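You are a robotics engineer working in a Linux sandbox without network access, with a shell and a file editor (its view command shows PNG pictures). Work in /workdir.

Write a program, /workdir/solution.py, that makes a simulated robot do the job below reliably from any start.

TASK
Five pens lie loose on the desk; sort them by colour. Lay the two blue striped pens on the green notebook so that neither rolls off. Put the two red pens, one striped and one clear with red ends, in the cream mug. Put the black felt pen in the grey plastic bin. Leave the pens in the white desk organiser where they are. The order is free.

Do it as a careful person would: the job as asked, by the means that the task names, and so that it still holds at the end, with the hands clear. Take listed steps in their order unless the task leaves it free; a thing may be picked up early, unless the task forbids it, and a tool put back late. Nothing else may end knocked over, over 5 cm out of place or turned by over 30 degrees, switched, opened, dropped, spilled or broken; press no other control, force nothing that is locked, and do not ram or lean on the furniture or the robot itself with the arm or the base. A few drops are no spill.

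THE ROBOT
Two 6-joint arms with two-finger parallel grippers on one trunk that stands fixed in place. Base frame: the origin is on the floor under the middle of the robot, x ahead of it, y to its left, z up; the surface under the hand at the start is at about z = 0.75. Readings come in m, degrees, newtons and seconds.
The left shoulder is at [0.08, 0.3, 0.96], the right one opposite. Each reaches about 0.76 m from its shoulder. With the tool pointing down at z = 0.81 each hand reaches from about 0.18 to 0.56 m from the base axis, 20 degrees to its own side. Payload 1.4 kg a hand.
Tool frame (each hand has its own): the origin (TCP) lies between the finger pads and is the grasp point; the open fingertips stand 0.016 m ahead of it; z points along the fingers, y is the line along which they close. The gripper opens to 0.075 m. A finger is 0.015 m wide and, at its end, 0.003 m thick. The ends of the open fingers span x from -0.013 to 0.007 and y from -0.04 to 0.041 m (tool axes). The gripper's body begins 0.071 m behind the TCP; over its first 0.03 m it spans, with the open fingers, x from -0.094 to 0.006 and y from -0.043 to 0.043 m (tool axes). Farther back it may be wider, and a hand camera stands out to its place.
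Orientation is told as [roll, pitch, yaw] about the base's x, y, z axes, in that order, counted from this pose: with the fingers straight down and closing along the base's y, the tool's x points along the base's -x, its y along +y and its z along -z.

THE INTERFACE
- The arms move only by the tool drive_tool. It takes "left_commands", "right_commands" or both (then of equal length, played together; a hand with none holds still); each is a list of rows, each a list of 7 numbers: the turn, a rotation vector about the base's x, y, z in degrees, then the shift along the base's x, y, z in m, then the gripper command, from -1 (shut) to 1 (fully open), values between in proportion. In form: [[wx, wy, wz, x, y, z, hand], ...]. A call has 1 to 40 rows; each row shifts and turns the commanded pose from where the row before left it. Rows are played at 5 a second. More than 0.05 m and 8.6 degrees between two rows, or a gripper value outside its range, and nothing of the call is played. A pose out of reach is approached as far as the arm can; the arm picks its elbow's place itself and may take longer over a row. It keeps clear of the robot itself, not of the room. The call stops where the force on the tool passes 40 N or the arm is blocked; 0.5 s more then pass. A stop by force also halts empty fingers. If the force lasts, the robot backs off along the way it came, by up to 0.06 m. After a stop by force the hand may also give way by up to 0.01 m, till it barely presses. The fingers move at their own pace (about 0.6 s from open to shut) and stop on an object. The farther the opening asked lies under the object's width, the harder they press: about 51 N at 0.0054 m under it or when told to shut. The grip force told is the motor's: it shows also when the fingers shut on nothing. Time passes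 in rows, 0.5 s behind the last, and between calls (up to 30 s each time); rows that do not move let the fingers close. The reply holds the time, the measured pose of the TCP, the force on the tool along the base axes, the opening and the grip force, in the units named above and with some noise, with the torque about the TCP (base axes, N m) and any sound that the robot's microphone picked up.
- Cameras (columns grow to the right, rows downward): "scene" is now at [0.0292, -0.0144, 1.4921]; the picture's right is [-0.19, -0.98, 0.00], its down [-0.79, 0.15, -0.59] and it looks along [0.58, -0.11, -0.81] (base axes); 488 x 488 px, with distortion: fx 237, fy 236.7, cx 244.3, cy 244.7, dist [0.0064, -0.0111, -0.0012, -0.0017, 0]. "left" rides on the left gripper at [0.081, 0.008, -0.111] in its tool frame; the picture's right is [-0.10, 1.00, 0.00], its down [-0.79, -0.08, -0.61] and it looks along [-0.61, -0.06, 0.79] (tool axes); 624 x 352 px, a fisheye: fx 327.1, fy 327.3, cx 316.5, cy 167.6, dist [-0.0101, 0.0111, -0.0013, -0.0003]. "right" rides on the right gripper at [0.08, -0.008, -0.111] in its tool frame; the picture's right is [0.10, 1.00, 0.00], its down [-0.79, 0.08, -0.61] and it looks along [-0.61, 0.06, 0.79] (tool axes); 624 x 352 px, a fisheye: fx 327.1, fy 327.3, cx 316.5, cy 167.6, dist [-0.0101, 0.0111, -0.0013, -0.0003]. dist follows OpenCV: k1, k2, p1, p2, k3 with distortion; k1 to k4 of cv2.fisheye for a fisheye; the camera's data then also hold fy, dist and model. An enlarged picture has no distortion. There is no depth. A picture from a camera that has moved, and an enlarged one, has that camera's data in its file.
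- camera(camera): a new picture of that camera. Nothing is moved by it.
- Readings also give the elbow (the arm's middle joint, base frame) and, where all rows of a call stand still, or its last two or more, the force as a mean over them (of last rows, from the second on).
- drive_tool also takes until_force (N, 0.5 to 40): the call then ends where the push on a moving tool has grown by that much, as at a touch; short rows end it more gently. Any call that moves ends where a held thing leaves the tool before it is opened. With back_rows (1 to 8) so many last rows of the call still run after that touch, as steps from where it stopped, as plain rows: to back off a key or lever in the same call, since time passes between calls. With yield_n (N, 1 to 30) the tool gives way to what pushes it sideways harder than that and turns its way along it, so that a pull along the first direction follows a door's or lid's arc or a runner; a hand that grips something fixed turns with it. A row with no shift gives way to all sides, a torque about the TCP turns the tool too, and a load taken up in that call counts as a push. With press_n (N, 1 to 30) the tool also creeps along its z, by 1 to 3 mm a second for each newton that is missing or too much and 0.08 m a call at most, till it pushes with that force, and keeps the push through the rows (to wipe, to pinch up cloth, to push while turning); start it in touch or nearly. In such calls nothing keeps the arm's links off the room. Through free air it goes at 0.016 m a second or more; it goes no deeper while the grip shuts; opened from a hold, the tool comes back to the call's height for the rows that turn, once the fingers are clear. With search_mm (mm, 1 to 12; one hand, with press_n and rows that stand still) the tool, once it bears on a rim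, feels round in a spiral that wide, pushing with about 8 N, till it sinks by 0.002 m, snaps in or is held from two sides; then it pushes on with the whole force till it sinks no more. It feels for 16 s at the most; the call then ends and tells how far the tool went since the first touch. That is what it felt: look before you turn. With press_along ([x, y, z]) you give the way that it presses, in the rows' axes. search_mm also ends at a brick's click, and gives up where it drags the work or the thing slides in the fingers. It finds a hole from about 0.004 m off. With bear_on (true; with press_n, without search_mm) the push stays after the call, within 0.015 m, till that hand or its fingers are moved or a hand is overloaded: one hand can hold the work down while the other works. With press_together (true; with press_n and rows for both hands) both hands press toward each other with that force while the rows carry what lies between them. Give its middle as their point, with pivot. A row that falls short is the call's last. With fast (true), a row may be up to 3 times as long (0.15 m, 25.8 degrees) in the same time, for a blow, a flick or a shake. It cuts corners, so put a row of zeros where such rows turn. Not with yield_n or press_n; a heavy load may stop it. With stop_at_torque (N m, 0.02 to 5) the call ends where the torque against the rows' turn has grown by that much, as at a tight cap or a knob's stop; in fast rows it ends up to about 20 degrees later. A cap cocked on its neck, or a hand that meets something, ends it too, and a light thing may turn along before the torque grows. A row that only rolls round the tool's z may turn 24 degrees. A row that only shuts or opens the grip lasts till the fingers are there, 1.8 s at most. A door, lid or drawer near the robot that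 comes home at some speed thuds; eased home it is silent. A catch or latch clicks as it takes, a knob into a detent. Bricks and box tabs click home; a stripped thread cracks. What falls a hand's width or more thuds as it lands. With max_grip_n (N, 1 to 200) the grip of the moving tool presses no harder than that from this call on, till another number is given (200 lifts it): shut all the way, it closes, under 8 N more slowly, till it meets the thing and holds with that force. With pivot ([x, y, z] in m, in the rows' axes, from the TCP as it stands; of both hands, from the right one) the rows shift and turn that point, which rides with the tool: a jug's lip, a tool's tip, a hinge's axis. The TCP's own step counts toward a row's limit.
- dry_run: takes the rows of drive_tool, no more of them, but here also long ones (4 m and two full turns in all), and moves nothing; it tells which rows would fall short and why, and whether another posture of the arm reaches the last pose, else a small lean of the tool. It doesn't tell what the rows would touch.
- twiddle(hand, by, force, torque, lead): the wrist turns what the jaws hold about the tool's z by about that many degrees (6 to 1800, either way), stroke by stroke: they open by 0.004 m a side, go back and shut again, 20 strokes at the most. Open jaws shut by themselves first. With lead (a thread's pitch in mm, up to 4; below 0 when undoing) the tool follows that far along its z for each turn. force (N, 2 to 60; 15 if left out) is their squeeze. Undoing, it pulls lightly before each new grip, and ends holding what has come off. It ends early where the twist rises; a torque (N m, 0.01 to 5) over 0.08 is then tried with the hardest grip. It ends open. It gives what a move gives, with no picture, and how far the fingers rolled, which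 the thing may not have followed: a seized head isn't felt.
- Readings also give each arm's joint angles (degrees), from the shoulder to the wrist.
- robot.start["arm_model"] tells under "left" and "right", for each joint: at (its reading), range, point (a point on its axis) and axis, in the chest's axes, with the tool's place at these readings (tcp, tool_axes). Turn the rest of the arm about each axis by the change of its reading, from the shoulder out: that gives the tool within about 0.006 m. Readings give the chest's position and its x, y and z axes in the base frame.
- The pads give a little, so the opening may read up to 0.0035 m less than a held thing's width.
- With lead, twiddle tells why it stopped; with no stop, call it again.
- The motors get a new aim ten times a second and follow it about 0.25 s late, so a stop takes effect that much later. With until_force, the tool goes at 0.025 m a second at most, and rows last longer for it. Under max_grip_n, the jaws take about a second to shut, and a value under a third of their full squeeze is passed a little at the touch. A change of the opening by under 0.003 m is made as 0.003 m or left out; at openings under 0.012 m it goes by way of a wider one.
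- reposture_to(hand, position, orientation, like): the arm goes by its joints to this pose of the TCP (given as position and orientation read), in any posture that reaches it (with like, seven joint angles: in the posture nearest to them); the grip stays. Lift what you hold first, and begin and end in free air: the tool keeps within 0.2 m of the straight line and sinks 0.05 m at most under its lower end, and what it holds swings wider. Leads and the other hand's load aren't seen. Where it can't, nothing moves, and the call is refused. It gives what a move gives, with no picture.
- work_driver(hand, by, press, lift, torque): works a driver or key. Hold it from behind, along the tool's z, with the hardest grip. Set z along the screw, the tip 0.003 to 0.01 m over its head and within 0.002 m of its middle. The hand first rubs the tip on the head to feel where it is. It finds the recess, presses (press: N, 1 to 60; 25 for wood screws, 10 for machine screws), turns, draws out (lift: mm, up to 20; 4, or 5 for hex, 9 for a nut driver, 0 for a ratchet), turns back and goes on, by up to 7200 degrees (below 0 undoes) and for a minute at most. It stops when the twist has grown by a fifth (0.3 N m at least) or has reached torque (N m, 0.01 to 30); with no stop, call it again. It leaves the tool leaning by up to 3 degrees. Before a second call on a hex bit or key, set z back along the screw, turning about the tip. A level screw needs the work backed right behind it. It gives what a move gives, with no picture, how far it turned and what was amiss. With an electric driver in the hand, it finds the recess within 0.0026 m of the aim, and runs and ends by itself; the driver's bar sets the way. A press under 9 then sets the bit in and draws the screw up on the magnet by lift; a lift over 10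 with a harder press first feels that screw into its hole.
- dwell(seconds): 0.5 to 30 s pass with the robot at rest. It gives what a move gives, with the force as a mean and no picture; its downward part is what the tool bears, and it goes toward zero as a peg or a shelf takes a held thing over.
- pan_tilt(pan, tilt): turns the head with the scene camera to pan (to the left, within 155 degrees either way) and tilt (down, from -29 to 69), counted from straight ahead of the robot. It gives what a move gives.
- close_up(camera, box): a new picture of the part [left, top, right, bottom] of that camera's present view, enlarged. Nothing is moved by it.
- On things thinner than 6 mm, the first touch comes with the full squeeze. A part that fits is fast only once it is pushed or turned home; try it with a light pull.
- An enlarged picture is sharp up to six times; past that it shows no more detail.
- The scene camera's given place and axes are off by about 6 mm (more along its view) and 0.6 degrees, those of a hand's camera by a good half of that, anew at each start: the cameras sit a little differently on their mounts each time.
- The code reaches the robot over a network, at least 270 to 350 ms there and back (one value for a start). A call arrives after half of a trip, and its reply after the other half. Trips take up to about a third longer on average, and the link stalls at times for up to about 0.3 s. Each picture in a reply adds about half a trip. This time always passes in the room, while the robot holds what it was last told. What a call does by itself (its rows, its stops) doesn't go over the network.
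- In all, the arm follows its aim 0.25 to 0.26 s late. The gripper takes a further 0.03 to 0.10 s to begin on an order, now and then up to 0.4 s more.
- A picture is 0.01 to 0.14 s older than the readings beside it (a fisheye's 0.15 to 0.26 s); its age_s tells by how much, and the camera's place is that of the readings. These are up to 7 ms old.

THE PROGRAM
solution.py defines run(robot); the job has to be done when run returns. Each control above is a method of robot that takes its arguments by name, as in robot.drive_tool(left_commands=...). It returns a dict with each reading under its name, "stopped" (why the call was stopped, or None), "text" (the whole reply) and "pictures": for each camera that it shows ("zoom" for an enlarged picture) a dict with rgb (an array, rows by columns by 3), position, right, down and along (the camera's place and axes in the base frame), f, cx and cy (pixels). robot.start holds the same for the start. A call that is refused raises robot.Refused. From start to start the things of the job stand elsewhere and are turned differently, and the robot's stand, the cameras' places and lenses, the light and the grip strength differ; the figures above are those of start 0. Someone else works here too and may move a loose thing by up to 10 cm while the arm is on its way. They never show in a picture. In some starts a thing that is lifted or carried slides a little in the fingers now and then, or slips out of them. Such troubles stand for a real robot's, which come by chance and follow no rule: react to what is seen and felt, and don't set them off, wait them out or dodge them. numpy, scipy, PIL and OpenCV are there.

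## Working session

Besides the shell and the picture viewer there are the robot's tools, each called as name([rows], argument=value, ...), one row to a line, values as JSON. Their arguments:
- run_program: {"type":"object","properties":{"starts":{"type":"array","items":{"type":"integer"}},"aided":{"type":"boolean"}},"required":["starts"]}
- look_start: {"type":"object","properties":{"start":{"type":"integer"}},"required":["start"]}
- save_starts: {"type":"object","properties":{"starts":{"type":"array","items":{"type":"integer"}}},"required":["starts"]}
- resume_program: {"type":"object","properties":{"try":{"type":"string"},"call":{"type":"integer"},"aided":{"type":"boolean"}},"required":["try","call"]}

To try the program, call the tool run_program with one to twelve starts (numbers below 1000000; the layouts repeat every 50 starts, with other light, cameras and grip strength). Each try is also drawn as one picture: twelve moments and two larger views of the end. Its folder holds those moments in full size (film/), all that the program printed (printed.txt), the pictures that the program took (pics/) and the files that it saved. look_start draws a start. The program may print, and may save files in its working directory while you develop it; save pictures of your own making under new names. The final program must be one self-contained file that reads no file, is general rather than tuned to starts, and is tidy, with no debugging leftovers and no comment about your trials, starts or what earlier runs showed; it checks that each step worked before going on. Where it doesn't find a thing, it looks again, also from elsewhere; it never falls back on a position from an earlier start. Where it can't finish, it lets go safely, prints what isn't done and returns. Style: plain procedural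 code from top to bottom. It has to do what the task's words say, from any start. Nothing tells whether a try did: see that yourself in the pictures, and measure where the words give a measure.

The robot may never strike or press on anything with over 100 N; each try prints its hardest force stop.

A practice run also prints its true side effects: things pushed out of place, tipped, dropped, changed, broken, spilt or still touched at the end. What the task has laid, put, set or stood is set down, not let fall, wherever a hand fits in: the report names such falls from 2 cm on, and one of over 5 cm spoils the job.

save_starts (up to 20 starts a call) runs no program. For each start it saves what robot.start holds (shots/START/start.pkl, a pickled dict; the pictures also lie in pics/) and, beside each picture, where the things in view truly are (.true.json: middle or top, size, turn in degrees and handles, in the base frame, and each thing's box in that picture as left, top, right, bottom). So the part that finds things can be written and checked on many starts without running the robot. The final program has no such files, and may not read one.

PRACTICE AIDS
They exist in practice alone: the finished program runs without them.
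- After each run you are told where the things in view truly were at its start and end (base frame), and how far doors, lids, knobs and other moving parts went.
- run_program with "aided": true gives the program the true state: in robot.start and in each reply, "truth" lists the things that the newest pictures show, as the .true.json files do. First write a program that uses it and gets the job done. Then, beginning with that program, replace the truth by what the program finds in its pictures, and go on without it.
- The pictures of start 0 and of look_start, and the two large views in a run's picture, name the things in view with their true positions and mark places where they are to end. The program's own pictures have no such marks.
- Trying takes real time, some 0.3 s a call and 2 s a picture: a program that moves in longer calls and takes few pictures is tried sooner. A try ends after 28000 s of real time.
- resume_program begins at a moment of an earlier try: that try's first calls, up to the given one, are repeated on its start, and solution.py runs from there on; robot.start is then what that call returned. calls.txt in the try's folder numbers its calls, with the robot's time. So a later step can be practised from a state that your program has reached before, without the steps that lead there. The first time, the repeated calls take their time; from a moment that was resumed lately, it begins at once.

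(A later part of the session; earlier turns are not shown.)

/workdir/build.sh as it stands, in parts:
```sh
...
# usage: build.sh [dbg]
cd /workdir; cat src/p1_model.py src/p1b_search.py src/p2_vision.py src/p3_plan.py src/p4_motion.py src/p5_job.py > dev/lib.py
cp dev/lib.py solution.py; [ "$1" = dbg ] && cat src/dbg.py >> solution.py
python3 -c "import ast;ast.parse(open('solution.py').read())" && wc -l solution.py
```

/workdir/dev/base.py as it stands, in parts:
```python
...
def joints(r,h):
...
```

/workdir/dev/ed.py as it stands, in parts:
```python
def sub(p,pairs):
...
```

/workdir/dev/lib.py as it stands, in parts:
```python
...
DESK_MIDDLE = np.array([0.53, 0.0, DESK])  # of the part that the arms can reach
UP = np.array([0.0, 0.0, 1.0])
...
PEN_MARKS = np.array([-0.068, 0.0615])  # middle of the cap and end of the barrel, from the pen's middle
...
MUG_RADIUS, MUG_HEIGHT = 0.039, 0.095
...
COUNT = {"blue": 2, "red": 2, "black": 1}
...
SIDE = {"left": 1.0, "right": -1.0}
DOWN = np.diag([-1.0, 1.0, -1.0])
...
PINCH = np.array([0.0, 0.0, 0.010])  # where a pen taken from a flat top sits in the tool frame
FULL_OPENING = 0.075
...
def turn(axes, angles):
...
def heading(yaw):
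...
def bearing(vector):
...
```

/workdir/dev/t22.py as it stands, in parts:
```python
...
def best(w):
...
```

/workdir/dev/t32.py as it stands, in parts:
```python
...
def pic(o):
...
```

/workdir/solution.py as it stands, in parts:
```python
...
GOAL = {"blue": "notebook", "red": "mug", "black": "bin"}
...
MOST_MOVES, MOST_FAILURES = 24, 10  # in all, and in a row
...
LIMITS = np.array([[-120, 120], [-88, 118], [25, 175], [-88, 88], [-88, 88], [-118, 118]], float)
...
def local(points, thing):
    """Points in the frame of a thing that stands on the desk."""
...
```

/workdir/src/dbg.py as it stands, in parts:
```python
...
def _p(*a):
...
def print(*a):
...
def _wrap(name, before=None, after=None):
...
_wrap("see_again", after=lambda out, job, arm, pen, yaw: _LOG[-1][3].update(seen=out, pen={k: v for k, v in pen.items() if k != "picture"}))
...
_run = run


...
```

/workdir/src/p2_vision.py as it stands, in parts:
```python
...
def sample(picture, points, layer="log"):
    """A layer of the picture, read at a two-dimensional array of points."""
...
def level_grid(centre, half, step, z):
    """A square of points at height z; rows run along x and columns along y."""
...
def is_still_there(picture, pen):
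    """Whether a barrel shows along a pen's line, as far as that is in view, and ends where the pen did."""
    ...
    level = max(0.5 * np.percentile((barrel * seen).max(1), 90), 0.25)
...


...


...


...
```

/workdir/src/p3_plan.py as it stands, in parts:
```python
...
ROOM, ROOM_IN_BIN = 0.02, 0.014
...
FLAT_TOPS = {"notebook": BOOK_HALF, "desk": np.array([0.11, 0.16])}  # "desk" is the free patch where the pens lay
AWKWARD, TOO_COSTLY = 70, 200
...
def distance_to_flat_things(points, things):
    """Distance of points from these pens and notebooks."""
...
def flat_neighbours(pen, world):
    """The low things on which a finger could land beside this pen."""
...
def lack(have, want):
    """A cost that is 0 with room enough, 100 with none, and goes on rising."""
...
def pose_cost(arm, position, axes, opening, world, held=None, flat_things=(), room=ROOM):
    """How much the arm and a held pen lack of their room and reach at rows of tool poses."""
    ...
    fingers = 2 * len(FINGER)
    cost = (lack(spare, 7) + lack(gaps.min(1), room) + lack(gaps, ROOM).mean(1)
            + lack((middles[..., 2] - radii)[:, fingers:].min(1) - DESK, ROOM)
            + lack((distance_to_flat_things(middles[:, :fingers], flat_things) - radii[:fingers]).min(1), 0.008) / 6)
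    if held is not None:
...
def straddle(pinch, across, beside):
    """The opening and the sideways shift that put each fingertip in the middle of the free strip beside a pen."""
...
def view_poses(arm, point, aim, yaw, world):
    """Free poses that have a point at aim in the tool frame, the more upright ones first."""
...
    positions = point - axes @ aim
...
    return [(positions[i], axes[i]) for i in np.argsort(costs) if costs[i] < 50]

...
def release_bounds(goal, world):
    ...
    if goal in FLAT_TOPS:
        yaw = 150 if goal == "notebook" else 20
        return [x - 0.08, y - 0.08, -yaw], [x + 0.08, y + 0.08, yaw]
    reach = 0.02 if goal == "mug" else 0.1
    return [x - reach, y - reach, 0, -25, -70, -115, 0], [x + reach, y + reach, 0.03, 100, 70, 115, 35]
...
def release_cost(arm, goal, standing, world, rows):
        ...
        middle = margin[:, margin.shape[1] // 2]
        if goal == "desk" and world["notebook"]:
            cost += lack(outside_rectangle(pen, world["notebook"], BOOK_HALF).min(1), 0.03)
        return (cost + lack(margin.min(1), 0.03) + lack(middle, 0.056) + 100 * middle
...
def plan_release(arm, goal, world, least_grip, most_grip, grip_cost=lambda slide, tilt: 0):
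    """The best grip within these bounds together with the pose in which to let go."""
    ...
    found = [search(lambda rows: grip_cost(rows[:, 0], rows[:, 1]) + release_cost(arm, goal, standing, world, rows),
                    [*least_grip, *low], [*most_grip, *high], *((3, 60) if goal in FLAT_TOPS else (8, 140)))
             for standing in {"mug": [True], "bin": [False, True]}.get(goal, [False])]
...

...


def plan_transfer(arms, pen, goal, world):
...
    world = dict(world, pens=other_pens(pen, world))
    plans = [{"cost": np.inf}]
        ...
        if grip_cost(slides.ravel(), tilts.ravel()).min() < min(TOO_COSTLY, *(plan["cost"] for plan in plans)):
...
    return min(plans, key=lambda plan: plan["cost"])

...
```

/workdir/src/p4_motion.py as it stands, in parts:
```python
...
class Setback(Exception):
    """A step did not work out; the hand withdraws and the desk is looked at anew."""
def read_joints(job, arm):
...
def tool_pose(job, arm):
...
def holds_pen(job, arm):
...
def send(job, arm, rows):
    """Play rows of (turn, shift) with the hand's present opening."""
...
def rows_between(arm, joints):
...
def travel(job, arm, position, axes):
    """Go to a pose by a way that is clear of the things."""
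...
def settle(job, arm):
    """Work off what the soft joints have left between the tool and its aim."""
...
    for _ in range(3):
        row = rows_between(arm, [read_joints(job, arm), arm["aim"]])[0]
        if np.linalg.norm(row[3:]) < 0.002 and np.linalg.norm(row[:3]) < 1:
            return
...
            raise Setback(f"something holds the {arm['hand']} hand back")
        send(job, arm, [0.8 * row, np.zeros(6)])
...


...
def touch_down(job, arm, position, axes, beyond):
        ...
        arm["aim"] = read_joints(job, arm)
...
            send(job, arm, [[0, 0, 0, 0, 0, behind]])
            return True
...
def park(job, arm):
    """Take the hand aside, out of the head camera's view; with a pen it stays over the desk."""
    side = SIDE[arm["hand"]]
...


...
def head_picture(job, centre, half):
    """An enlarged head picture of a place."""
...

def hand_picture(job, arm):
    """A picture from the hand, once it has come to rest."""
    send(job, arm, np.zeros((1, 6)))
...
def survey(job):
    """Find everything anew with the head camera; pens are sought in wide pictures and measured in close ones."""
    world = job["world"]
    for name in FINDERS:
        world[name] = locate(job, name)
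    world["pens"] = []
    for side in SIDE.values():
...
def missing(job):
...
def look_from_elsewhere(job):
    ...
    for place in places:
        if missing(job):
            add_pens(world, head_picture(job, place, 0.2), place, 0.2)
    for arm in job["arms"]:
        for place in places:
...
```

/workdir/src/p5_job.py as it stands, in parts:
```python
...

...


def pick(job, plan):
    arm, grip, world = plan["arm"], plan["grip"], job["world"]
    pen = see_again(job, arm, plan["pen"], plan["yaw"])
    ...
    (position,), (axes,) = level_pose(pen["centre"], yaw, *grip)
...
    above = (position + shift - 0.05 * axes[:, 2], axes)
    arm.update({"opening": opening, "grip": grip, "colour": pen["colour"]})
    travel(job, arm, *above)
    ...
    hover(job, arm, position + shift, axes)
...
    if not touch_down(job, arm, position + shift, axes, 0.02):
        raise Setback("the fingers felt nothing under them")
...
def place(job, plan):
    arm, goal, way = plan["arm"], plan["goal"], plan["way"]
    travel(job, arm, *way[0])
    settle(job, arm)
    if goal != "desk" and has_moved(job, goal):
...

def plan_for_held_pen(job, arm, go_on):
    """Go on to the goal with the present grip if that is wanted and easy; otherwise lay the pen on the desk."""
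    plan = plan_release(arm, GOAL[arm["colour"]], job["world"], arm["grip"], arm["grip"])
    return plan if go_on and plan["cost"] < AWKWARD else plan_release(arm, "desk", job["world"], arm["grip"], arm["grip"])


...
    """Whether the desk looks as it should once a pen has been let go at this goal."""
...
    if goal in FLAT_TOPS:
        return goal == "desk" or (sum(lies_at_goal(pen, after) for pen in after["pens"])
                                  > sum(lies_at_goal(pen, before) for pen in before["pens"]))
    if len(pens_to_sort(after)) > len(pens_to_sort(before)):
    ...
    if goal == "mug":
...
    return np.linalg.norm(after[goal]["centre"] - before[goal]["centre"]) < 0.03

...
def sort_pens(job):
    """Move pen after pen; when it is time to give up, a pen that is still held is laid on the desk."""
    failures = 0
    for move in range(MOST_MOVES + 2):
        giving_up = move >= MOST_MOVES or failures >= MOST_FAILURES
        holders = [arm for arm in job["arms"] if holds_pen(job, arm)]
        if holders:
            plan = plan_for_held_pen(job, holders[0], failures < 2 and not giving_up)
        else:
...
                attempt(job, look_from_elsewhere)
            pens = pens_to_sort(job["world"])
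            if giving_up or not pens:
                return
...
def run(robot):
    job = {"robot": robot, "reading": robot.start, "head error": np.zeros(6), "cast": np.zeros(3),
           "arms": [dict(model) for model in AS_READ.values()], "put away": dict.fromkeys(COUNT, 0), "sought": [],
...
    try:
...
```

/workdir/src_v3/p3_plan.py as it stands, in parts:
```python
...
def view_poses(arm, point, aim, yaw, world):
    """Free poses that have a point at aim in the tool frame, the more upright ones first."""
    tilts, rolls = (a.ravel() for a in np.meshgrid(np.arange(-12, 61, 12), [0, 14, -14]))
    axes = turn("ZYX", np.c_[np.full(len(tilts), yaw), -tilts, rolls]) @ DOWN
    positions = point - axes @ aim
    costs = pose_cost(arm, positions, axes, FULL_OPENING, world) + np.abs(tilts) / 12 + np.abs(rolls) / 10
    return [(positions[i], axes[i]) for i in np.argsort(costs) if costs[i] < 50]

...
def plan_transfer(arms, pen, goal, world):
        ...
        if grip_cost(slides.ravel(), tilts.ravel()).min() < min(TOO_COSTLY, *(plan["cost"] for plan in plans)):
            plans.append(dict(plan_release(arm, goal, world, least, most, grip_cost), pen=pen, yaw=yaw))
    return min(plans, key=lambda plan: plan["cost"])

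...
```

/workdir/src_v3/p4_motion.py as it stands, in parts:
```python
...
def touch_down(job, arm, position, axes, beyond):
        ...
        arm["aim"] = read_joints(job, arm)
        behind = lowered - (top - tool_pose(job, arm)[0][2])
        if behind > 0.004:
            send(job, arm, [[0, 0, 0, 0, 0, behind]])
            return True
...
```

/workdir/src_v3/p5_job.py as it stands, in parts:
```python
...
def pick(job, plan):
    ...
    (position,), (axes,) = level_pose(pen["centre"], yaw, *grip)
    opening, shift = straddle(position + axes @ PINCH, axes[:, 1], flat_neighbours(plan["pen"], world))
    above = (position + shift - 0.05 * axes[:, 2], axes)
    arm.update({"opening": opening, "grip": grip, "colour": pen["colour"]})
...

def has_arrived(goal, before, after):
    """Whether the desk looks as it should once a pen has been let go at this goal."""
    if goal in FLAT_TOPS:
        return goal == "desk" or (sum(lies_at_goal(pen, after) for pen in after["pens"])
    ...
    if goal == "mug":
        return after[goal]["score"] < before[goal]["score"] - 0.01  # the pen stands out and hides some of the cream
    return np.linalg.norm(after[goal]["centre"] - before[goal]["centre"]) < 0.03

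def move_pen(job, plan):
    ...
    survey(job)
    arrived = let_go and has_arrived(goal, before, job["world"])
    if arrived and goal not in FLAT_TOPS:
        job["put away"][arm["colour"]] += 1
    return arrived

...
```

```bash
cd /workdir; python3 - <<'E'
import sys; sys.path.insert(0,'dev')
from ed import sub
sub('src/p2_vision.py',[
('''    fit = (np.abs(along - along[:, None]) < 0.071) @ ((barrel / level - 1) * seen) - 20 * np.abs(along)[:, None]
    return fit.max() > 3 and abs(along[fit.max(1).argmax()]) < 0.018
''','''    covered = np.abs(along - along[:, None] - PEN_MARKS.mean()) < 0.069  # by the pen, for each shift along its line
    fit = (covered @ ((barrel / level - 1) * seen)).max(1) - 20 * np.abs(along)
    return fit.max() > 3 and abs(along[fit.argmax()]) < 0.018


def ridges_beside(picture, point, yaw):
    """The places on either side of a point, under the open fingers, where something as thin as a pen shows."""
    offsets = np.linspace(-0.032, 0.032, 65)
    line = point + np.outer(offsets, heading(yaw + 90))
    light = sample(picture, line - np.linspace(0, 0.018, 10)[:, None, None] * heading(yaw)).mean((0, 2))
    ridge = np.abs(light - ndimage.median_filter(light, 21, mode="nearest")) > 0.25
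    return line[ndimage.binary_opening(ridge) & (np.abs(offsets) > 0.012) & (np.abs(offsets) < 0.025)]


def changed_area(before, after, centre, half):
    """How much of a level square looks different in two pictures taken from the same place."""
    grid = level_grid(centre, half, 0.001, centre[2])
    change = cv2.GaussianBlur(sample(after, grid) - sample(before, grid), (0, 0), 1)
    return (np.abs(change - np.median(change, (0, 1))).max(2) > 0.15).sum() * 0.001 ** 2
''')])
sub('src/p3_plan.py',[
('''    tilts, rolls = (a.ravel() for a in np.meshgrid(np.arange(-12, 61, 12), [0, 14, -14]))
    axes = turn("ZYX", np.c_[np.full(len(tilts), yaw), -tilts, rolls]) @ DOWN
    positions = point - axes @ aim
    costs = pose_cost(arm, positions, axes, FULL_OPENING, world) + np.abs(tilts) / 12 + np.abs(rolls) / 10
''','''    angles = np.array(list(product([0, 25, -25, 180], range(-60, 49, 12), [0, 14, -14])))
    axes = turn("ZYX", angles + [yaw, 0, 0]) @ DOWN
    positions = point - axes @ aim
    costs = pose_cost(arm, positions, axes, FULL_OPENING, world) + np.abs(angles) @ [1 / 8, 1 / 12, 1 / 10]
'''),
('''def plan_transfer(arms, pen, goal, world):
    """Choose the hand, the end of the pen and the grip that take it to the goal best."""
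''','''def failed_plans(pen, world):
    """The plans that have failed with this pen where it lies now."""
    return [plan for plan in world["failed"] if np.linalg.norm(plan["pen"]["centre"] - pen["centre"]) < 0.006]


def plan_transfer(arms, pen, goal, world):
    """Choose the hand, the end of the pen and the grip that take it to the goal best; what has failed costs more."""
'''),
('''            plans.append(dict(plan_release(arm, goal, world, least, most, grip_cost), pen=pen, yaw=yaw))
''','''            plan = dict(plan_release(arm, goal, world, least, most, grip_cost), pen=pen, yaw=yaw, end=end)
            plan["cost"] += sum(10 + 10 * (old["end"] == end) for old in failed_plans(pen, world)
                                if old["arm"] is arm and heading(old["yaw"]) @ heading(yaw) > 0)
            plans.append(plan)
''')])
sub('src/p4_motion.py',[
('''    for _ in range(3):
        row = rows_between(arm, [read_joints(job, arm), arm["aim"]])[0]
        if np.linalg.norm(row[3:]) > 0.02 or np.linalg.norm(row[:3]) > 6:
            raise Setback(f"something holds the {arm['hand']} hand back")
        if np.linalg.norm(row[3:]) < 0.002 and np.linalg.norm(row[:3]) < 1:
            return
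        send(job, arm, [0.8 * row, np.zeros(6)])
''','''    added = np.zeros(6)
    for _ in range(3):
        row = rows_between(arm, [read_joints(job, arm), arm["aim"]])[0]
        if np.linalg.norm(row[3:]) < 0.002 and np.linalg.norm(row[:3]) < 1:
            return
        if np.linalg.norm(added[3:] + row[3:]) > 0.042 or np.linalg.norm(added[:3] + row[:3]) > 8.5:
            send(job, arm, [-added])
            raise Setback(f"something holds the {arm['hand']} hand back")
        send(job, arm, [0.8 * row, np.zeros(6)])
        added += 0.8 * row
'''),
('''        behind = lowered - (top - tool_pose(job, arm)[0][2])
        if behind > 0.004:
''','''        height = tool_pose(job, arm)[0][2]
        behind = lowered - (top - height)
        if behind > np.clip(0.7 * (height - position[2]), 0.004, 0.01):  # higher up, it may be the joints' friction
'''),
('''    side = SIDE[arm["hand"]]
    travel(job, arm, np.array([0.42 if holds_pen(job, arm) else 0.24, 0.52 * side, 0.96]), turn("z", 50 * side) @ DOWN)
''','''    side = SIDE[arm["hand"]]
    ahead, tilt = (0.42, 30) if holds_pen(job, arm) else (0.24, 0)
    travel(job, arm, np.array([ahead, 0.52 * side, 0.96]), turn("ZY", [50 * side, -tilt]) @ DOWN)
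'''),
('''    world = job["world"]
    places = [DESK_MIDDLE + [x, y, 0] for x in (0.1, -0.12) for y in (0, 0.2, -0.2, 0.4, -0.4)]
''','''    world = job["world"]
    job["sought"].append(missing(job))
    places = [DESK_MIDDLE + [x, y, 0] for x in (0.1, -0.12) for y in (0, 0.2, -0.2, 0.4, -0.4)]
''')])
sub('src/p5_job.py',[
('''def pick(job, plan):
''','''def check_under_hand(job, arm, pen, pinch, yaw, beside):
    """Make sure that the pen lies between the fingers as measured, and that nothing new lies under them."""
    picture = hand_picture(job, arm)
    if not is_still_there(picture, pen):
        raise Setback(f"the {pen['colour']} pen is no longer under the hand")
    if (distance_to_flat_things(ridges_beside(picture, pinch, yaw), beside) > 0.008).any():
        raise Setback("something lies under the fingers")


def pick(job, plan):
'''),
('''    opening, shift = straddle(position + axes @ PINCH, axes[:, 1], flat_neighbours(plan["pen"], world))
''','''    pinch, beside = position + axes @ PINCH, flat_neighbours(plan["pen"], world)
    opening, shift = straddle(pinch, axes[:, 1], beside)
'''),
('''    hand_picture(job, arm)
    if not touch_down''','''    if not failed_plans(plan["pen"], world):  # a doubt that the head camera didn't bear out isn't raised twice
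        check_under_hand(job, arm, pen, pinch, yaw, beside)
    if not touch_down'''),
('''def has_arrived(goal, before, after):
    """Whether the desk looks as it should once a pen has been let go at this goal."""
''','''def has_arrived(job, goal, before):
    """Whether the desk looks as it should once a pen has been let go at this goal."""
    after = job["world"]
'''),
('''        return after[goal]["score"] < before[goal]["score"] - 0.01  # the pen stands out and hides some of the cream
''','''        mouth = before[goal]["centre"] + MUG_HEIGHT * UP
        return changed_area(before[goal]["picture"], head_picture(job, mouth, 0.2), mouth, MUG_RADIUS) > 0.00007
'''),
('''has_arrived(goal, before, job["world"])
    if arrived and goal not in FLAT_TOPS:
        job["put away"][arm["colour"]] += 1
''','''has_arrived(job, goal, before)
    if arrived and goal not in FLAT_TOPS:
        job["put away"][arm["colour"]] += 1
    if not arrived and "pen" in plan:
        job["world"]["failed"].append(plan)
'''),
('''            if missing(job):
                attempt(job, look_from_elsewhere)
            pens =''','''            if missing(job) and job["sought"].count(missing(job)) < 2:
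                attempt(job, look_from_elsewhere)
            pens ='''),
('''dict.fromkeys(COUNT, 0),
           "world": {"notebook": None, "mug": None, "bin": None, "pens": []}}''','''dict.fromkeys(COUNT, 0), "sought": [],
           "world": {"notebook": None, "mug": None, "bin": None, "pens": [], "failed": []}}''')])
sub('src/dbg.py',[('_run = run\n','''_wrap("changed_area", after=lambda out, *a: _p("   changed", round(out * 1e6)))
_run = run
''')])
E
bash build.sh dbg; cat > dev/t34.py <<'E'
import sys; sys.path.insert(0,'dev')
from t32 import *
for i,o in enumerate(P):
    b=pic(o['pre']); pen=o['seen']; arm=o['pre']['arm']
    p,A=tool_pose(o['pre']['job'],arm); yaw=bearing(-A[:,0]); yaw=yaw+(pen['yaw']-yaw+90)%180-90
    pinch=pen['centre']-arm['grip'][0]*heading(yaw)
    print(f"{o['id'][9:]:8}",pen['colour'][:3],''.join(str(int(is_still_there(b,dict(pen,centre=pen['centre']-d*heading(pen['yaw']))))) for d in (-.03,-.02,-.005,0,.005,.02,.03)),[len(ridges_beside(b,pinch+d*heading(yaw+90),yaw)) for d in (0,-.018,.018)],end=' | ' if i%3<2 else '\n')
E
python3 dev/t34.py
```

```text
1446 solution.py
101:69   blu 0011110 [0, 8, 9] | 101:113  blu 0011110 [0, 8, 9] | 101:157  red 0111100 [0, 10, 9]
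101:201  red 0111100 [0, 9, 9] | 101:295  bla 0011100 [0, 0, 0] | 106:69   blu 0000000 [0, 0, 0]
106:100  blu 0111100 [0, 9, 8] | 106:141  blu 0011110 [0, 9, 9] | 106:183  red 0111100 [0, 8, 7]
106:272  red 0111100 [0, 8, 8] | 106:348  bla 0011100 [0, 0, 0] | 106:436  red 0111100 [0, 7, 7]
111:69   blu 0011110 [0, 9, 9] | 111:114  blu 0011110 [0, 9, 10] | 111:158  red 0111100 [0, 11, 10]
111:206  red 0111100 [0, 9, 8] | 111:251  bla 0111100 [0, 3, 3] | 167:69   blu 0011110 [0, 8, 9]
167:113  blu 0111100 [0, 8, 9] | 167:155  red 0000000 [0, 0, 0] | 167:187  red 0111100 [0, 8, 7]
167:228  red 0111100 [0, 8, 8] | 167:273  bla 0111110 [0, 0, 0] | 52:69    blu 0011110 [0, 9, 9]
52:114   blu 0011110 [0, 9, 9] | 52:159   red 0111100 [0, 10, 9] | 52:200   red 0111100 [0, 9, 8]
52:230   red 0111100 [0, 10, 9] | 52:272   bla 0011110 [0, 0, 0] | 54:69    blu 0011110 [0, 10, 11]
54:116   blu 0011110 [0, 9, 9] | 54:161   red 0111100 [0, 9, 8] | 54:207   red 0111100 [0, 9, 9]
54:252   bla 0111100 [0, 7, 6] | 55:69    blu 0011110 [0, 9, 10] | 55:115   blu 0011110 [0, 9, 9]
55:212   bla 0011110 [0, 0, 0] | 57:72    blu 0000000 [0, 2, 0] | 57:104   blu 0011100 [0, 8, 8]
57:148   blu 0011110 [0, 8, 9] | 57:191   red 0111100 [0, 9, 8] | 57:239   red 0111100 [0, 10, 9]
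```

```bash
cd /workdir; cat > src/fault.py <<'E'


# ======== fault injection
_FA = {"moved": {"notebook": 1, "mug": 2, "bin": 1}, "edge": 1}
_has_moved = has_moved


def has_moved(job, name):
    out = _has_moved(job, name)
    if _FA["moved"][name]:
        _FA["moved"][name] -= 1
        return True
    return out


_place = place


def place(job, plan):
    if plan["goal"] == "notebook" and not _FA["moved"]["notebook"] and _FA["edge"]:
        _FA["edge"] = 0
        book = job["world"]["notebook"]
        P, A = plan["way"][-1]
        d = local(P, book)
        shift = turn("z", book["yaw"]) @ [0, np.sign(d[1]) * 0.06 - d[1], 0]
        plan = dict(plan, way=[(p + shift, a) for p, a in plan["way"]])
    return _place(job, plan)
E
cat src/fault.py >> solution.py
```

```text
(no output)
```

run_program(starts=[55,57,106,58], aided=true)

```text
start 55: the program ran to its end; ended at 823 s after 442 calls; force stops 0; side effects: pen is still touched; picture: runs/016_start55/film.png
truly, at the start (base frame, m): clear gel pen middle [0.367, 0.15, 0.754], turned -90.0 degrees; mug middle [0.549, 0.226, 0.797], turned 61.0 degrees; striped ballpoint pen middle [0.367, 0.09, 0.754], turned -90.0 degrees; felt pen middle [0.367, 0.03, 0.754], turned -90.0 degrees; parts bin middle [0.6, 0.03, 0.812], turned -90.0 degrees; striped ballpoint pen middle [0.367, -0.03, 0.754], turned -90.0 degrees; notebook middle [0.4, -0.232, 0.756], turned -111.0 degrees; striped ballpoint pen middle [0.367, -0.09, 0.754], turned -90.0 degrees; new sealing strip middle [0.55, -0.3, 0.754], turned -90.0 degrees; new sealing strip length middle [0.55, -0.342, 0.753], turned to 0.0 degrees (shut 0.0, open 50.0); new sealing strip length middle [0.55, -0.258, 0.753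], turned to 0.0 degrees (shut 0.0, open 50.0); new sealing strip length middle [0.55, -0.384, 0.753], turned to -0.0 degrees (shut 0.0, open 50.0); new sealing strip length middle [0.55, -0.216, 0.753], turned to -0.0 degrees (shut 0.0, open 50.0); new sealing strip length middle [0.55, -0.426, 0.753], turned to -0.0 degrees (shut 0.0, open 50.0); new sealing strip length middle [0.55, -0.174, 0.753], turned to -0.0 degrees (shut 0.0, open 50.0); steel screw dish middle [0.612, -0.215, 0.76], turned -90.0 degrees
truly, at the end (base frame, m): clear gel pen middle [0.405, -0.502, 0.908], turned 58.0 degrees; mug middle [0.549, 0.226, 0.797], turned 61.0 degrees; striped ballpoint pen middle [0.367, 0.09, 0.754], turned -90.0 degrees; felt pen middle [0.367, 0.03, 0.754], turned -90.0 degrees; parts bin middle [0.6, 0.03, 0.812], turned -90.0 degrees; striped ballpoint pen middle [0.391, -0.257, 0.767], turned -115.0 degrees; notebook middle [0.4, -0.232, 0.756], turned -111.0 degrees; striped ballpoint pen middle [0.39, -0.212, 0.767], turned -117.0 degrees; new sealing strip length middle [0.55, -0.426, 0.753], turned to -0.0 degrees (shut 0.0, open 50.0); new foam gasket middle [0.552, -0.63, 0.753], turned -90.0 degrees; new sealing strip length middle [0.55, -0.384, 0.753], turned to -0.0 degrees (shut 0.0, open 50.0); new sealing strip length middle [0.55, -0.342, 0.753], turned to 0.0 degrees (shut 0.0, open 50.0); new sealing strip middle [0.55, -0.3, 0.754], turned -90.0 degrees; sealer power cord middle [0.716, -0.509, 0.763]; new sealing strip length middle [0.55, -0.258, 0.753], turned to 0.0 degrees (shut 0.0, open 50.0); sealer plug middle [0.76, -0.53, 0.806], turned -90.0 degrees
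truly, parts that move: new sealing strip length turns from 0 (shut) to 50 (open) degrees: 0 at the start, 0 to 0 on the way, 0 at the end; new sealing strip length turns from 0 (shut) to 50 (open) degrees: 0 at the start, 0 to 0 on the way, 0 at the end; new sealing strip length turns from 0 (shut) to 50 (open) degrees: -0 at the start, -0 to -0 on the way, -0 at the end; new sealing strip length turns from 0 (shut) to 50 (open) degrees: -0 at the start, -0 to -0 on the way, -0 at the end; new sealing strip length turns from 0 (shut) to 50 (open) degrees: -0 at the start, -0 to -0 on the way, -0 at the end; new sealing strip length turns from 0 (shut) to 50 (open) degrees: -0 at the start, -0 to -0 on the way, -0 at the end; pink mouse rear side button slides from 0 (shut) to 1 (open) mm: -0 at the start, -0 to -0 on the way, -0 at the end; pink mouse front side button slides from 0 (shut) to 1 (open) mm: -0 at the start, -0 to -0 on the way, -0 at the end
Setback: the notebook is not where it was
Setback: something lies under the fingers
Setback: the mug is not where it was
Setback: the mug is not where it was
Setback: there is no safe way to move this pen
Setback: there is no safe way to move this pen
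Setback: there is no safe way to move this pen
Setback: there is no safe way to move this pen
Setback: there is no safe way to move this pen
Setback: there is no safe way to move this pen
Setback: there is no safe way to move this pen
Setback: there is no safe way to move this pen
Setback: there is no safe way to move this pen
Setback: there is no safe way to move this pen
Setback: there is no safe way to move this pen
Setback: there is no safe way to move this pen
Setback: there is no safe way to move this pen
Setback: there is no safe way to move this pen
Setback: there is no safe way to move this pen
Setback: there is no safe way to move this pen
Setback: there is no safe way to move this pen
Setback: there is no safe way to move this pen
Setback: there is no safe way to move this pen
Not done: a red pen still lies on the desk; a black pen still lies on the desk; a red pen was not found

start 57: the program ran to its end; ended at 1052 s after 523 calls; force stops 0; side effects: none; picture: runs/016_start57/film.png
truly, at the start (base frame, m): clear gel pen middle [0.417, 0.15, 0.754], turned -90.0 degrees; mug middle [0.685, 0.247, 0.797], turned -90.0 degrees; striped ballpoint pen middle [0.417, 0.09, 0.754], turned -90.0 degrees; felt pen middle [0.417, 0.03, 0.754], turned -90.0 degrees; parts bin middle [0.649, -0.033, 0.812], turned 105.0 degrees; striped ballpoint pen middle [0.417, -0.03, 0.754], turned -90.0 degrees; notebook middle [0.406, -0.249, 0.756], turned 7.0 degrees; striped ballpoint pen middle [0.417, -0.09, 0.754], turned -90.0 degrees; new sealing strip middle [0.6, -0.3, 0.754], turned -90.0 degrees; new sealing strip length middle [0.6, -0.258, 0.753], turned to 0.0 degrees (shut 0.0, open 50.0); new sealing strip length middle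 [0.6, -0.342, 0.753], turned to 0.0 degrees (shut 0.0, open 50.0); new sealing strip length middle [0.6, -0.216, 0.753], turned to -0.0 degrees (shut 0.0, open 50.0); new sealing strip length middle [0.6, -0.384, 0.753], turned to -0.0 degrees (shut 0.0, open 50.0); new sealing strip length middle [0.6, -0.174, 0.753], turned to -0.0 degrees (shut 0.0, open 50.0); new sealing strip length middle [0.6, -0.426, 0.753], turned to -0.0 degrees (shut 0.0, open 50.0); steel screw dish middle [0.662, -0.215, 0.76], turned -90.0 degrees
truly, at the end (base frame, m): clear gel pen middle [0.703, 0.252, 0.825], turned -140.0 degrees; mug middle [0.685, 0.247, 0.797], turned -90.0 degrees; striped ballpoint pen middle [0.689, 0.257, 0.829], turned -56.0 degrees; felt pen middle [0.652, -0.029, 0.758], turned -74.0 degrees; parts bin middle [0.649, -0.033, 0.813], turned 105.0 degrees; striped ballpoint pen middle [0.427, -0.249, 0.767], turned -165.0 degrees; notebook middle [0.406, -0.249, 0.756], turned 7.0 degrees; striped ballpoint pen middle [0.389, -0.258, 0.767], turned 16.0 degrees; new sealing strip length middle [0.6, -0.426, 0.753], turned to -0.0 degrees (shut 0.0, open 50.0); new foam gasket middle [0.602, -0.63, 0.753], turned -90.0 degrees; new sealing strip length middle [0.6, -0.384, 0.753], turned to -0.0 degrees (shut 0.0, open 50.0)
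truly, parts that move: new sealing strip length turns from 0 (shut) to 50 (open) degrees: 0 at the start, 0 to 0 on the way, 0 at the end; new sealing strip length turns from 0 (shut) to 50 (open) degrees: 0 at the start, 0 to 0 on the way, 0 at the end; new sealing strip length turns from 0 (shut) to 50 (open) degrees: -0 at the start, -0 to -0 on the way, -0 at the end; new sealing strip length turns from 0 (shut) to 50 (open) degrees: -0 at the start, -0 to -0 on the way, -0 at the end; new sealing strip length turns from 0 (shut) to 50 (open) degrees: -0 at the start, -0 to -0 on the way, -0 at the end; new sealing strip length turns from 0 (shut) to 50 (open) degrees: -0 at the start, -0 to -0 on the way, -0 at the end; new sealing strip length turns from 0 (shut) to 50 (open) degrees: 0 at the start, 0 to 0 on the way, 0 at the end; rubber sealing strip length turns from 0 (shut) to 50 (open) degrees: -0 at the start, -0 to -0 on the way, -0 at the end
Setback: the notebook is not where it was
Setback: something lies under the fingers
Setback: the mug is not where it was
Setback: the mug is not where it was
Setback: the black pen is not where it was
Setback: the bin is not where it was
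All five pens are sorted.

start 106: the program ran to its end; ended at 777 s after 389 calls; force stops 0; side effects: pen is still touched; picture: runs/016_start106/film.png
truly, at the start (base frame, m): clear gel pen middle [0.367, 0.15, 0.754], turned -90.0 degrees; mug middle [0.54, 0.328, 0.797], turned -41.0 degrees; striped ballpoint pen middle [0.367, 0.09, 0.754], turned -90.0 degrees; felt pen middle [0.367, 0.03, 0.754], turned -90.0 degrees; parts bin middle [0.563, 0.022, 0.812], turned 173.0 degrees; striped ballpoint pen middle [0.367, -0.03, 0.754], turned -90.0 degrees; notebook middle [0.38, -0.278, 0.756], turned -118.0 degrees; striped ballpoint pen middle [0.367, -0.09, 0.754], turned -90.0 degrees; new sealing strip middle [0.55, -0.3, 0.754], turned -90.0 degrees; new sealing strip length middle [0.55, -0.342, 0.753], turned to 0.0 degrees (shut 0.0, open 50.0); new sealing strip length middle [0.55, -0.258, 0.753], turned to 0.0 degrees (shut 0.0, open 50.0); new sealing strip length middle [0.55, -0.384, 0.753], turned to -0.0 degrees (shut 0.0, open 50.0); new sealing strip length middle [0.55, -0.216, 0.753], turned to -0.0 degrees (shut 0.0, open 50.0); new sealing strip length middle [0.55, -0.426, 0.753], turned to -0.0 degrees (shut 0.0, open 50.0); steel screw dish middle [0.612, -0.215, 0.76], turned -90.0 degrees; power lead connector middle [0.66, -0.32, 0.755], turned 0.0 degrees
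truly, at the end (base frame, m): clear gel pen middle [0.406, -0.502, 0.908], turned 23.0 degrees; mug middle [0.54, 0.328, 0.797], turned -41.0 degrees; striped ballpoint pen middle [0.367, 0.09, 0.754], turned -90.0 degrees; felt pen middle [0.367, 0.03, 0.754], turned -90.0 degrees; parts bin middle [0.563, 0.022, 0.812], turned 173.0 degrees; striped ballpoint pen middle [0.366, -0.301, 0.767], turned -129.0 degrees; notebook middle [0.38, -0.278, 0.756], turned -118.0 degrees; striped ballpoint pen middle [0.405, -0.225, 0.767], turned -111.0 degrees; new sealing strip length middle [0.55, -0.426, 0.753], turned to -0.0 degrees (shut 0.0, open 50.0); new foam gasket middle [0.552, -0.63, 0.753], turned -90.0 degrees; new sealing strip length middle [0.55, -0.384, 0.753], turned to -0.0 degrees (shut 0.0, open 50.0); new sealing strip length middle [0.55, -0.342, 0.753], turned to 0.0 degrees (shut 0.0, open 50.0); new sealing strip middle [0.55, -0.3, 0.754], turned -90.0 degrees; sealer power cord middle [0.716, -0.509, 0.763]; new sealing strip length middle [0.55, -0.258, 0.753], turned to 0.0 degrees (shut 0.0, open 50.0); sealer plug middle [0.76, -0.53, 0.806], turned -90.0 degrees
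truly, parts that move: new sealing strip length turns from 0 (shut) to 50 (open) degrees: 0 at the start, 0 to 0 on the way, 0 at the end; new sealing strip length turns from 0 (shut) to 50 (open) degrees: 0 at the start, 0 to 0 on the way, 0 at the end; new sealing strip length turns from 0 (shut) to 50 (open) degrees: -0 at the start, -0 to -0 on the way, -0 at the end; new sealing strip length turns from 0 (shut) to 50 (open) degrees: -0 at the start, -0 to -0 on the way, -0 at the end; new sealing strip length turns from 0 (shut) to 50 (open) degrees: -0 at the start, -0 to -0 on the way, -0 at the end; new sealing strip length turns from 0 (shut) to 50 (open) degrees: -0 at the start, -0 to -0 on the way, -0 at the end; pink mouse left button slides from 0 (shut) to 1 (open) mm: -0 at the start, -0 to -0 on the way, -0 at the end; pink mouse rear side button slides from 0 (shut) to 1 (open) mm: -0 at the start, -0 to -0 on the way, -0 at the end
Setback: the notebook is not where it was
Setback: something lies under the fingers
Setback: the left hand can't go straight there
Setback: the mug is not where it was
Setback: there is no safe way to move this pen
Setback: there is no safe way to move this pen
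Setback: there is no safe way to move this pen
Setback: there is no safe way to move this pen
Setback: there is no safe way to move this pen
Setback: there is no safe way to move this pen
Setback: there is no safe way to move this pen
Setback: there is no safe way to move this pen
Setback: there is no safe way to move this pen
Setback: there is no safe way to move this pen
Setback: there is no safe way to move this pen
Setback: there is no safe way to move this pen
Setback: there is no safe way to move this pen
Setback: there is no safe way to move this pen
Setback: there is no safe way to move this pen
Setback: there is no safe way to move this pen
Setback: there is no safe way to move this pen
Setback: there is no safe way to move this pen
Setback: there is no safe way to move this pen
Setback: there is no safe way to move this pen
Not done: a blue pen still lies on the notebook; a red pen still lies on the desk; a black pen still lies on the desk; a red pen was not found

start 58: the program ran to its end; ended at 869 s after 439 calls; force stops 0; side effects: none; picture: runs/016_start58/film.png
truly, at the start (base frame, m): clear gel pen middle [0.417, 0.2, 0.754], turned -90.0 degrees; mug middle [0.667, 0.266, 0.797], turned 130.0 degrees; striped ballpoint pen middle [0.417, 0.14, 0.754], turned -90.0 degrees; felt pen middle [0.417, 0.08, 0.754], turned -90.0 degrees; parts bin middle [0.609, 0.03, 0.812], turned -13.0 degrees; striped ballpoint pen middle [0.417, 0.02, 0.754], turned -90.0 degrees; notebook middle [0.43, -0.255, 0.756], turned -144.0 degrees; striped ballpoint pen middle [0.417, -0.04, 0.754], turned -90.0 degrees; new sealing strip length middle [0.6, -0.292, 0.753], turned to 0.0 degrees (shut 0.0, open 50.0); new sealing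 strip length middle [0.6, -0.334, 0.753], turned to -0.0 degrees (shut 0.0, open 50.0); new sealing strip middle [0.6, -0.25, 0.754], turned -90.0 degrees; new sealing strip length middle [0.6, -0.376, 0.753], turned to -0.0 degrees (shut 0.0, open 50.0); new sealing strip length middle [0.6, -0.208, 0.753], turned to 0.0 degrees (shut 0.0, open 50.0); new sealing strip length middle [0.6, -0.166, 0.753], turned to -0.0 degrees (shut 0.0, open 50.0); new sealing strip length middle [0.6, -0.124, 0.753], turned to -0.0 degrees (shut 0.0, open 50.0); steel screw dish middle [0.662, -0.165, 0.76], turned -90.0 degrees
truly, at the end (base frame, m): clear gel pen middle [0.689, 0.26, 0.819], turned -103.0 degrees; mug middle [0.667, 0.266, 0.797], turned 130.0 degrees; striped ballpoint pen middle [0.673, 0.242, 0.817], turned -29.0 degrees; felt pen middle [0.615, 0.006, 0.758], turned -22.0 degrees; parts bin middle [0.609, 0.03, 0.813], turned -13.0 degrees; striped ballpoint pen middle [0.449, -0.24, 0.767], turned -144.0 degrees; notebook middle [0.43, -0.255, 0.756], turned -144.0 degrees; striped ballpoint pen middle [0.413, -0.269, 0.767], turned -145.0 degrees; new foam gasket middle [0.602, -0.58, 0.753], turned -90.0 degrees; new sealing strip length middle [0.6, -0.376, 0.753], turned to -0.0 degrees (shut 0.0, open 50.0)
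truly, parts that move: new sealing strip length turns from 0 (shut) to 50 (open) degrees: 0 at the start, 0 to 0 on the way, 0 at the end; new sealing strip length turns from 0 (shut) to 50 (open) degrees: -0 at the start, -0 to -0 on the way, -0 at the end; new sealing strip length turns from 0 (shut) to 50 (open) degrees: -0 at the start, -0 to -0 on the way, -0 at the end; new sealing strip length turns from 0 (shut) to 50 (open) degrees: 0 at the start, 0 to 0 on the way, 0 at the end; new sealing strip length turns from 0 (shut) to 50 (open) degrees: -0 at the start, -0 to -0 on the way, -0 at the end; new sealing strip length turns from 0 (shut) to 50 (open) degrees: -0 at the start, -0 to -0 on the way, -0 at the end; new sealing strip length turns from 0 (shut) to 50 (open) degrees: -0 at the start, -0 to -0 on the way, -0 at the end; rubber sealing strip length turns from 0 (shut) to 50 (open) degrees: -0 at the start, -0 to -0 on the way, -0 at the end
Setback: the notebook is not where it was
Setback: the mug is not where it was
Setback: the mug is not where it was
Setback: the bin is not where it was
All five pens are sorted.
```

```bash
cd /workdir; for s in 106 ; do echo == $s; cut -c1-200 runs/016_start$s/dbg.txt | awk '!/survey/' | head -36; done; echo; grep -h -A2 "plan red" runs/016_start55/dbg.txt | cut -c1-200 | grep -v survey | head -12; grep -h "plan red desk" -A4 runs/016_start5{7,8}/dbg.txt | cut -c1-250
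```

```text
== 106
[54] cal 434333333222 ([0.1, -1.0, 1.2, 1.1, 0.5, -1.6], [10.0, -3.0, 1.0]) ([0.1, -0.2, 1.0, 0.6, -3.4, 3.8], [6.0, 6.0, -4.0])
[61] plan blue notebook right 0 [0.003 3.884] cost 6 com [ 0.386 -0.258  0.767] [  3.  31. 114.  31.   2. -32.]
[82]    picked sees [-0.7 -0.7] views 1 touch True 2 err [-3.  0. -2.] tool [3. 0. 2.] tilt 88/89 z 0.789 foot 0.783 w 0.007
[86]    moved? False weight 64/84 ratio 0.89
[86] Setback: the notebook is not where it was
[99] !! not arrived
[99] plan None notebook right 0 [0.003 3.884] cost 6 com [ 0.39  -0.26   0.767] [  3.  32. 112.  32.   2. -28.]
[104]    moved? False weight 68/83 ratio 0.90
[114]    release touch True 2 err [-4.  1. -2.] tool [4. 0. 2.] tilt 90/90 z 0.767 foot 0.763 w 0.0067
[125] !! not arrived
[125] plan blue notebook right 0 [0.002 3.054] cost 6 com [ 0.367 -0.301  0.767] [ -6.  28. 119.  30.   2. -38.]
[143]    picked sees [-0.5  0.1] views 1 touch True 2 err [-1. -0. -3.] tool [ 1. -0.  3.] tilt 89/89 z 0.788 foot 0.782 w 0.007
[147]    moved? False weight 70/85 ratio 0.93
[157]    release touch True 2 err [ 0.  2. -2.] tool [1. 1. 2.] tilt 90/90 z 0.767 foot 0.763 w 0.007
[167] plan blue notebook right -21 [-0. -0.] cost 6 com [ 0.391 -0.262  0.767] [ -0.  34. 109.  36.   4. -43.]
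[175] Setback: something lies under the fingers
[188] !! not arrived
[188] plan blue notebook left -21 [ 0.011 35.597] cost 7 com [ 0.384 -0.257  0.767] [-64.  74.  37.  33.  13.  20.]
[195] Setback: the left hand can't go straight there
[208] !! not arrived
[208] plan red mug right 180 [ -0.042 -16.671] cost 6 com [0.522 0.33  0.828] [ 55.  79.  42. -28.  -6.  -5.]
[228]    picked sees [-2.5  2.6] views 1 touch True 6 err [ 1. -1. -7.] tool [-1.  1.  7.] tilt 89/89 z 0.779 foot 0.774 w 0.007
[229] !! in hand [-1.  1.  7. -0.] -> err [-5.  5. -9.] tool [9. 7. 1.] tilt 13/13 z 0.936 foot 0.864 w 0.007
[233]    moved? False weight 37/75 ratio 1.05
[233] Setback: the mug is not where it was
[247] !! not arrived
[247] plan None desk right 0 [ -0.042 -16.671] cost 370 com [ 0.346 -0.051  0.754] [ 34.  73.  43.  79.   9. -20.]
[247] Setback: there is no safe way to move this pen
[254] !! not arrived
[254] plan None desk right 0 [ -0.042 -16.671] cost 374 com [ 0.343 -0.041  0.754] [ 26.  59.  72.  60.  16. -50.]
[254] Setback: there is no safe way to move this pen
[261] !! not arrived
[261] plan None desk right 0 [ -0.042 -16.671] cost 374 com [ 0.343 -0.041  0.754] [ 26.  58.  72.  60.  16. -50.]
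[261] Setback: there is no safe way to move this pen
[268] !! not arrived
[268] plan None desk right 0 [ -0.042 -16.671] cost 370 com [ 0.346 -0.051  0.754] [ 34.  73.  43.  79.   9. -20.]

[235] plan red mug right 179 [ -0.042 -19.448] cost 6 com [0.532 0.206 0.828] [ 63.  74.  47. -21. -65. -10.]
[251]    picked sees [-4.8  2.6] views 1 touch True 6 err [ 7.  0. -6.] tool [ 4. -0.  8.] tilt 90/90 z 0.781 foot 0.775 w 0.0069
[254]    moved? False weight 7/70 ratio 1.21
```

```bash
cd /workdir; python3 - <<'E'
import sys; sys.path.insert(0,'dev')
from ed import sub
sub('src/p3_plan.py',[
('''    cost = (lack(spare, 7) + lack(gaps.min(1), room) + lack(gaps, ROOM).mean(1)
''','''    cost = (lack(spare, 7) + lack(joints[:, 2] - LIMITS[2, 0], 25) / 5 + lack(gaps.min(1), room) + lack(gaps, ROOM).mean(1)
'''),
('''        yaw = 150 if goal == "notebook" else 20
        return [x - 0.08, y - 0.08, -yaw], [x + 0.08, y + 0.08, yaw]
''','''        reach = FLAT_TOPS[goal].max() - 0.025
        return [x - reach, y - reach, -200], [x + reach, y + reach, 200]
'''),
('''        if goal == "desk" and world["notebook"]:
''','''        if goal == "desk":
            cost += 50 * np.sin(np.radians(rows[:, 4])) ** 2  # a pen that points ahead is the easiest to take again
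        if goal == "desk" and world["notebook"]:
'''),
('*((3, 60) if goal','*((5, 70) if goal'),
('for old in failed_plans(pen, world)\n','for old in failed_plans(pen, world)[1:]\n'),
('what has failed costs more','what keeps failing costs more')])
sub('src/p5_job.py',[
('''def plan_for_held_pen(job, arm, go_on):
    """Go on to the goal with the present grip if that is wanted and easy; otherwise lay the pen on the desk."""
    plan = plan_release(arm, GOAL[arm["colour"]], job["world"], arm["grip"], arm["grip"])
    return plan if go_on and plan["cost"] < AWKWARD else plan_release(arm, "desk", job["world"], arm["grip"], arm["grip"])
''','''def plan_for_held_pen(job, arm):
    """Go on to the goal with the present grip; if that is awkward or keeps failing, lay the pen on the desk."""
    onward, back = (plan_release(arm, goal, job["world"], arm["grip"], arm["grip"]) for goal in (GOAL[arm["colour"]], "desk"))
    return onward if onward["cost"] + AWKWARD * (arm["tries"] - 2) < back["cost"] else back
'''),
('"colour": pen["colour"]})','"colour": pen["colour"], "tries": 0})'),
('''    travel(job, arm, *way[0])
''','''    arm["tries"] += 1
    travel(job, arm, *way[0])
'''),
('''    """Move pen after pen; when it is time to give up, a pen that is still held is laid on the desk."""
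    failures = 0
    for move in range(MOST_MOVES + 2):
        giving_up = move >= MOST_MOVES or failures >= MOST_FAILURES
''','''    """Move pen after pen; when it is time to give up, a pen that is still held is set down first."""
    failures = 0
    for move in range(MOST_MOVES + 6):
'''),
('plan_for_held_pen(job, holders[0], failures < 2 and not giving_up)','plan_for_held_pen(job, holders[0])'),
('if giving_up or not pens:','if not pens or move >= MOST_MOVES or failures >= MOST_FAILURES:')])
E
bash build.sh dbg; cat > src/drop.py <<'E'


# ======== drop injection
_DR = {"left": {"blue": 1, "red": 2, "black": 1}, "rng": None}
_send = send


def send(job, arm, rows):
    if _DR["rng"] is None:
        _DR["rng"] = np.random.default_rng(int(abs(job["reading"]["left_position"][0]) * 1e4) + 7)
    if holds_pen(job, arm) and not arm["way down"] and arm.get("tries") == 1 and len(rows) > 8 and _DR["left"][arm["colour"]]:
        _DR["left"][arm["colour"]] -= 1
        k = int(_DR["rng"].uniform(0.15, 0.8) * len(rows))
        _send(job, arm, rows[:k])
        _p("!! DROP at", k, len(rows), tool_pose(job, arm)[0].round(3))
        arm["opening"] = 0.02
        _send(job, arm, np.zeros((3, 6)))
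        arm["opening"] = 0
        _send(job, arm, np.zeros((3, 6)))
        arm["aim"] = read_joints(job, arm)
        raise Setback("dropped")
    _send(job, arm, rows)
E
cat src/drop.py >> solution.py; grep -h "left the tool" runs/*/dbg.txt | grep '!!' | cut -c1-220
```

```text
1448 solution.py
[271] !! stopped in row 8 (left hand): the held thing left the tool; the commanded pose is now the measured one [] [[0.5398, 0.1268, 0.8711], [0.2345, -0.5244, 0.9594]]
[209] !! stopped in row 8 (left hand): the held thing left the tool; the commanded pose is now the measured one [] [[0.3424, 0.0976, 0.8024], [0.2373, -0.526, 0.9567]]
```

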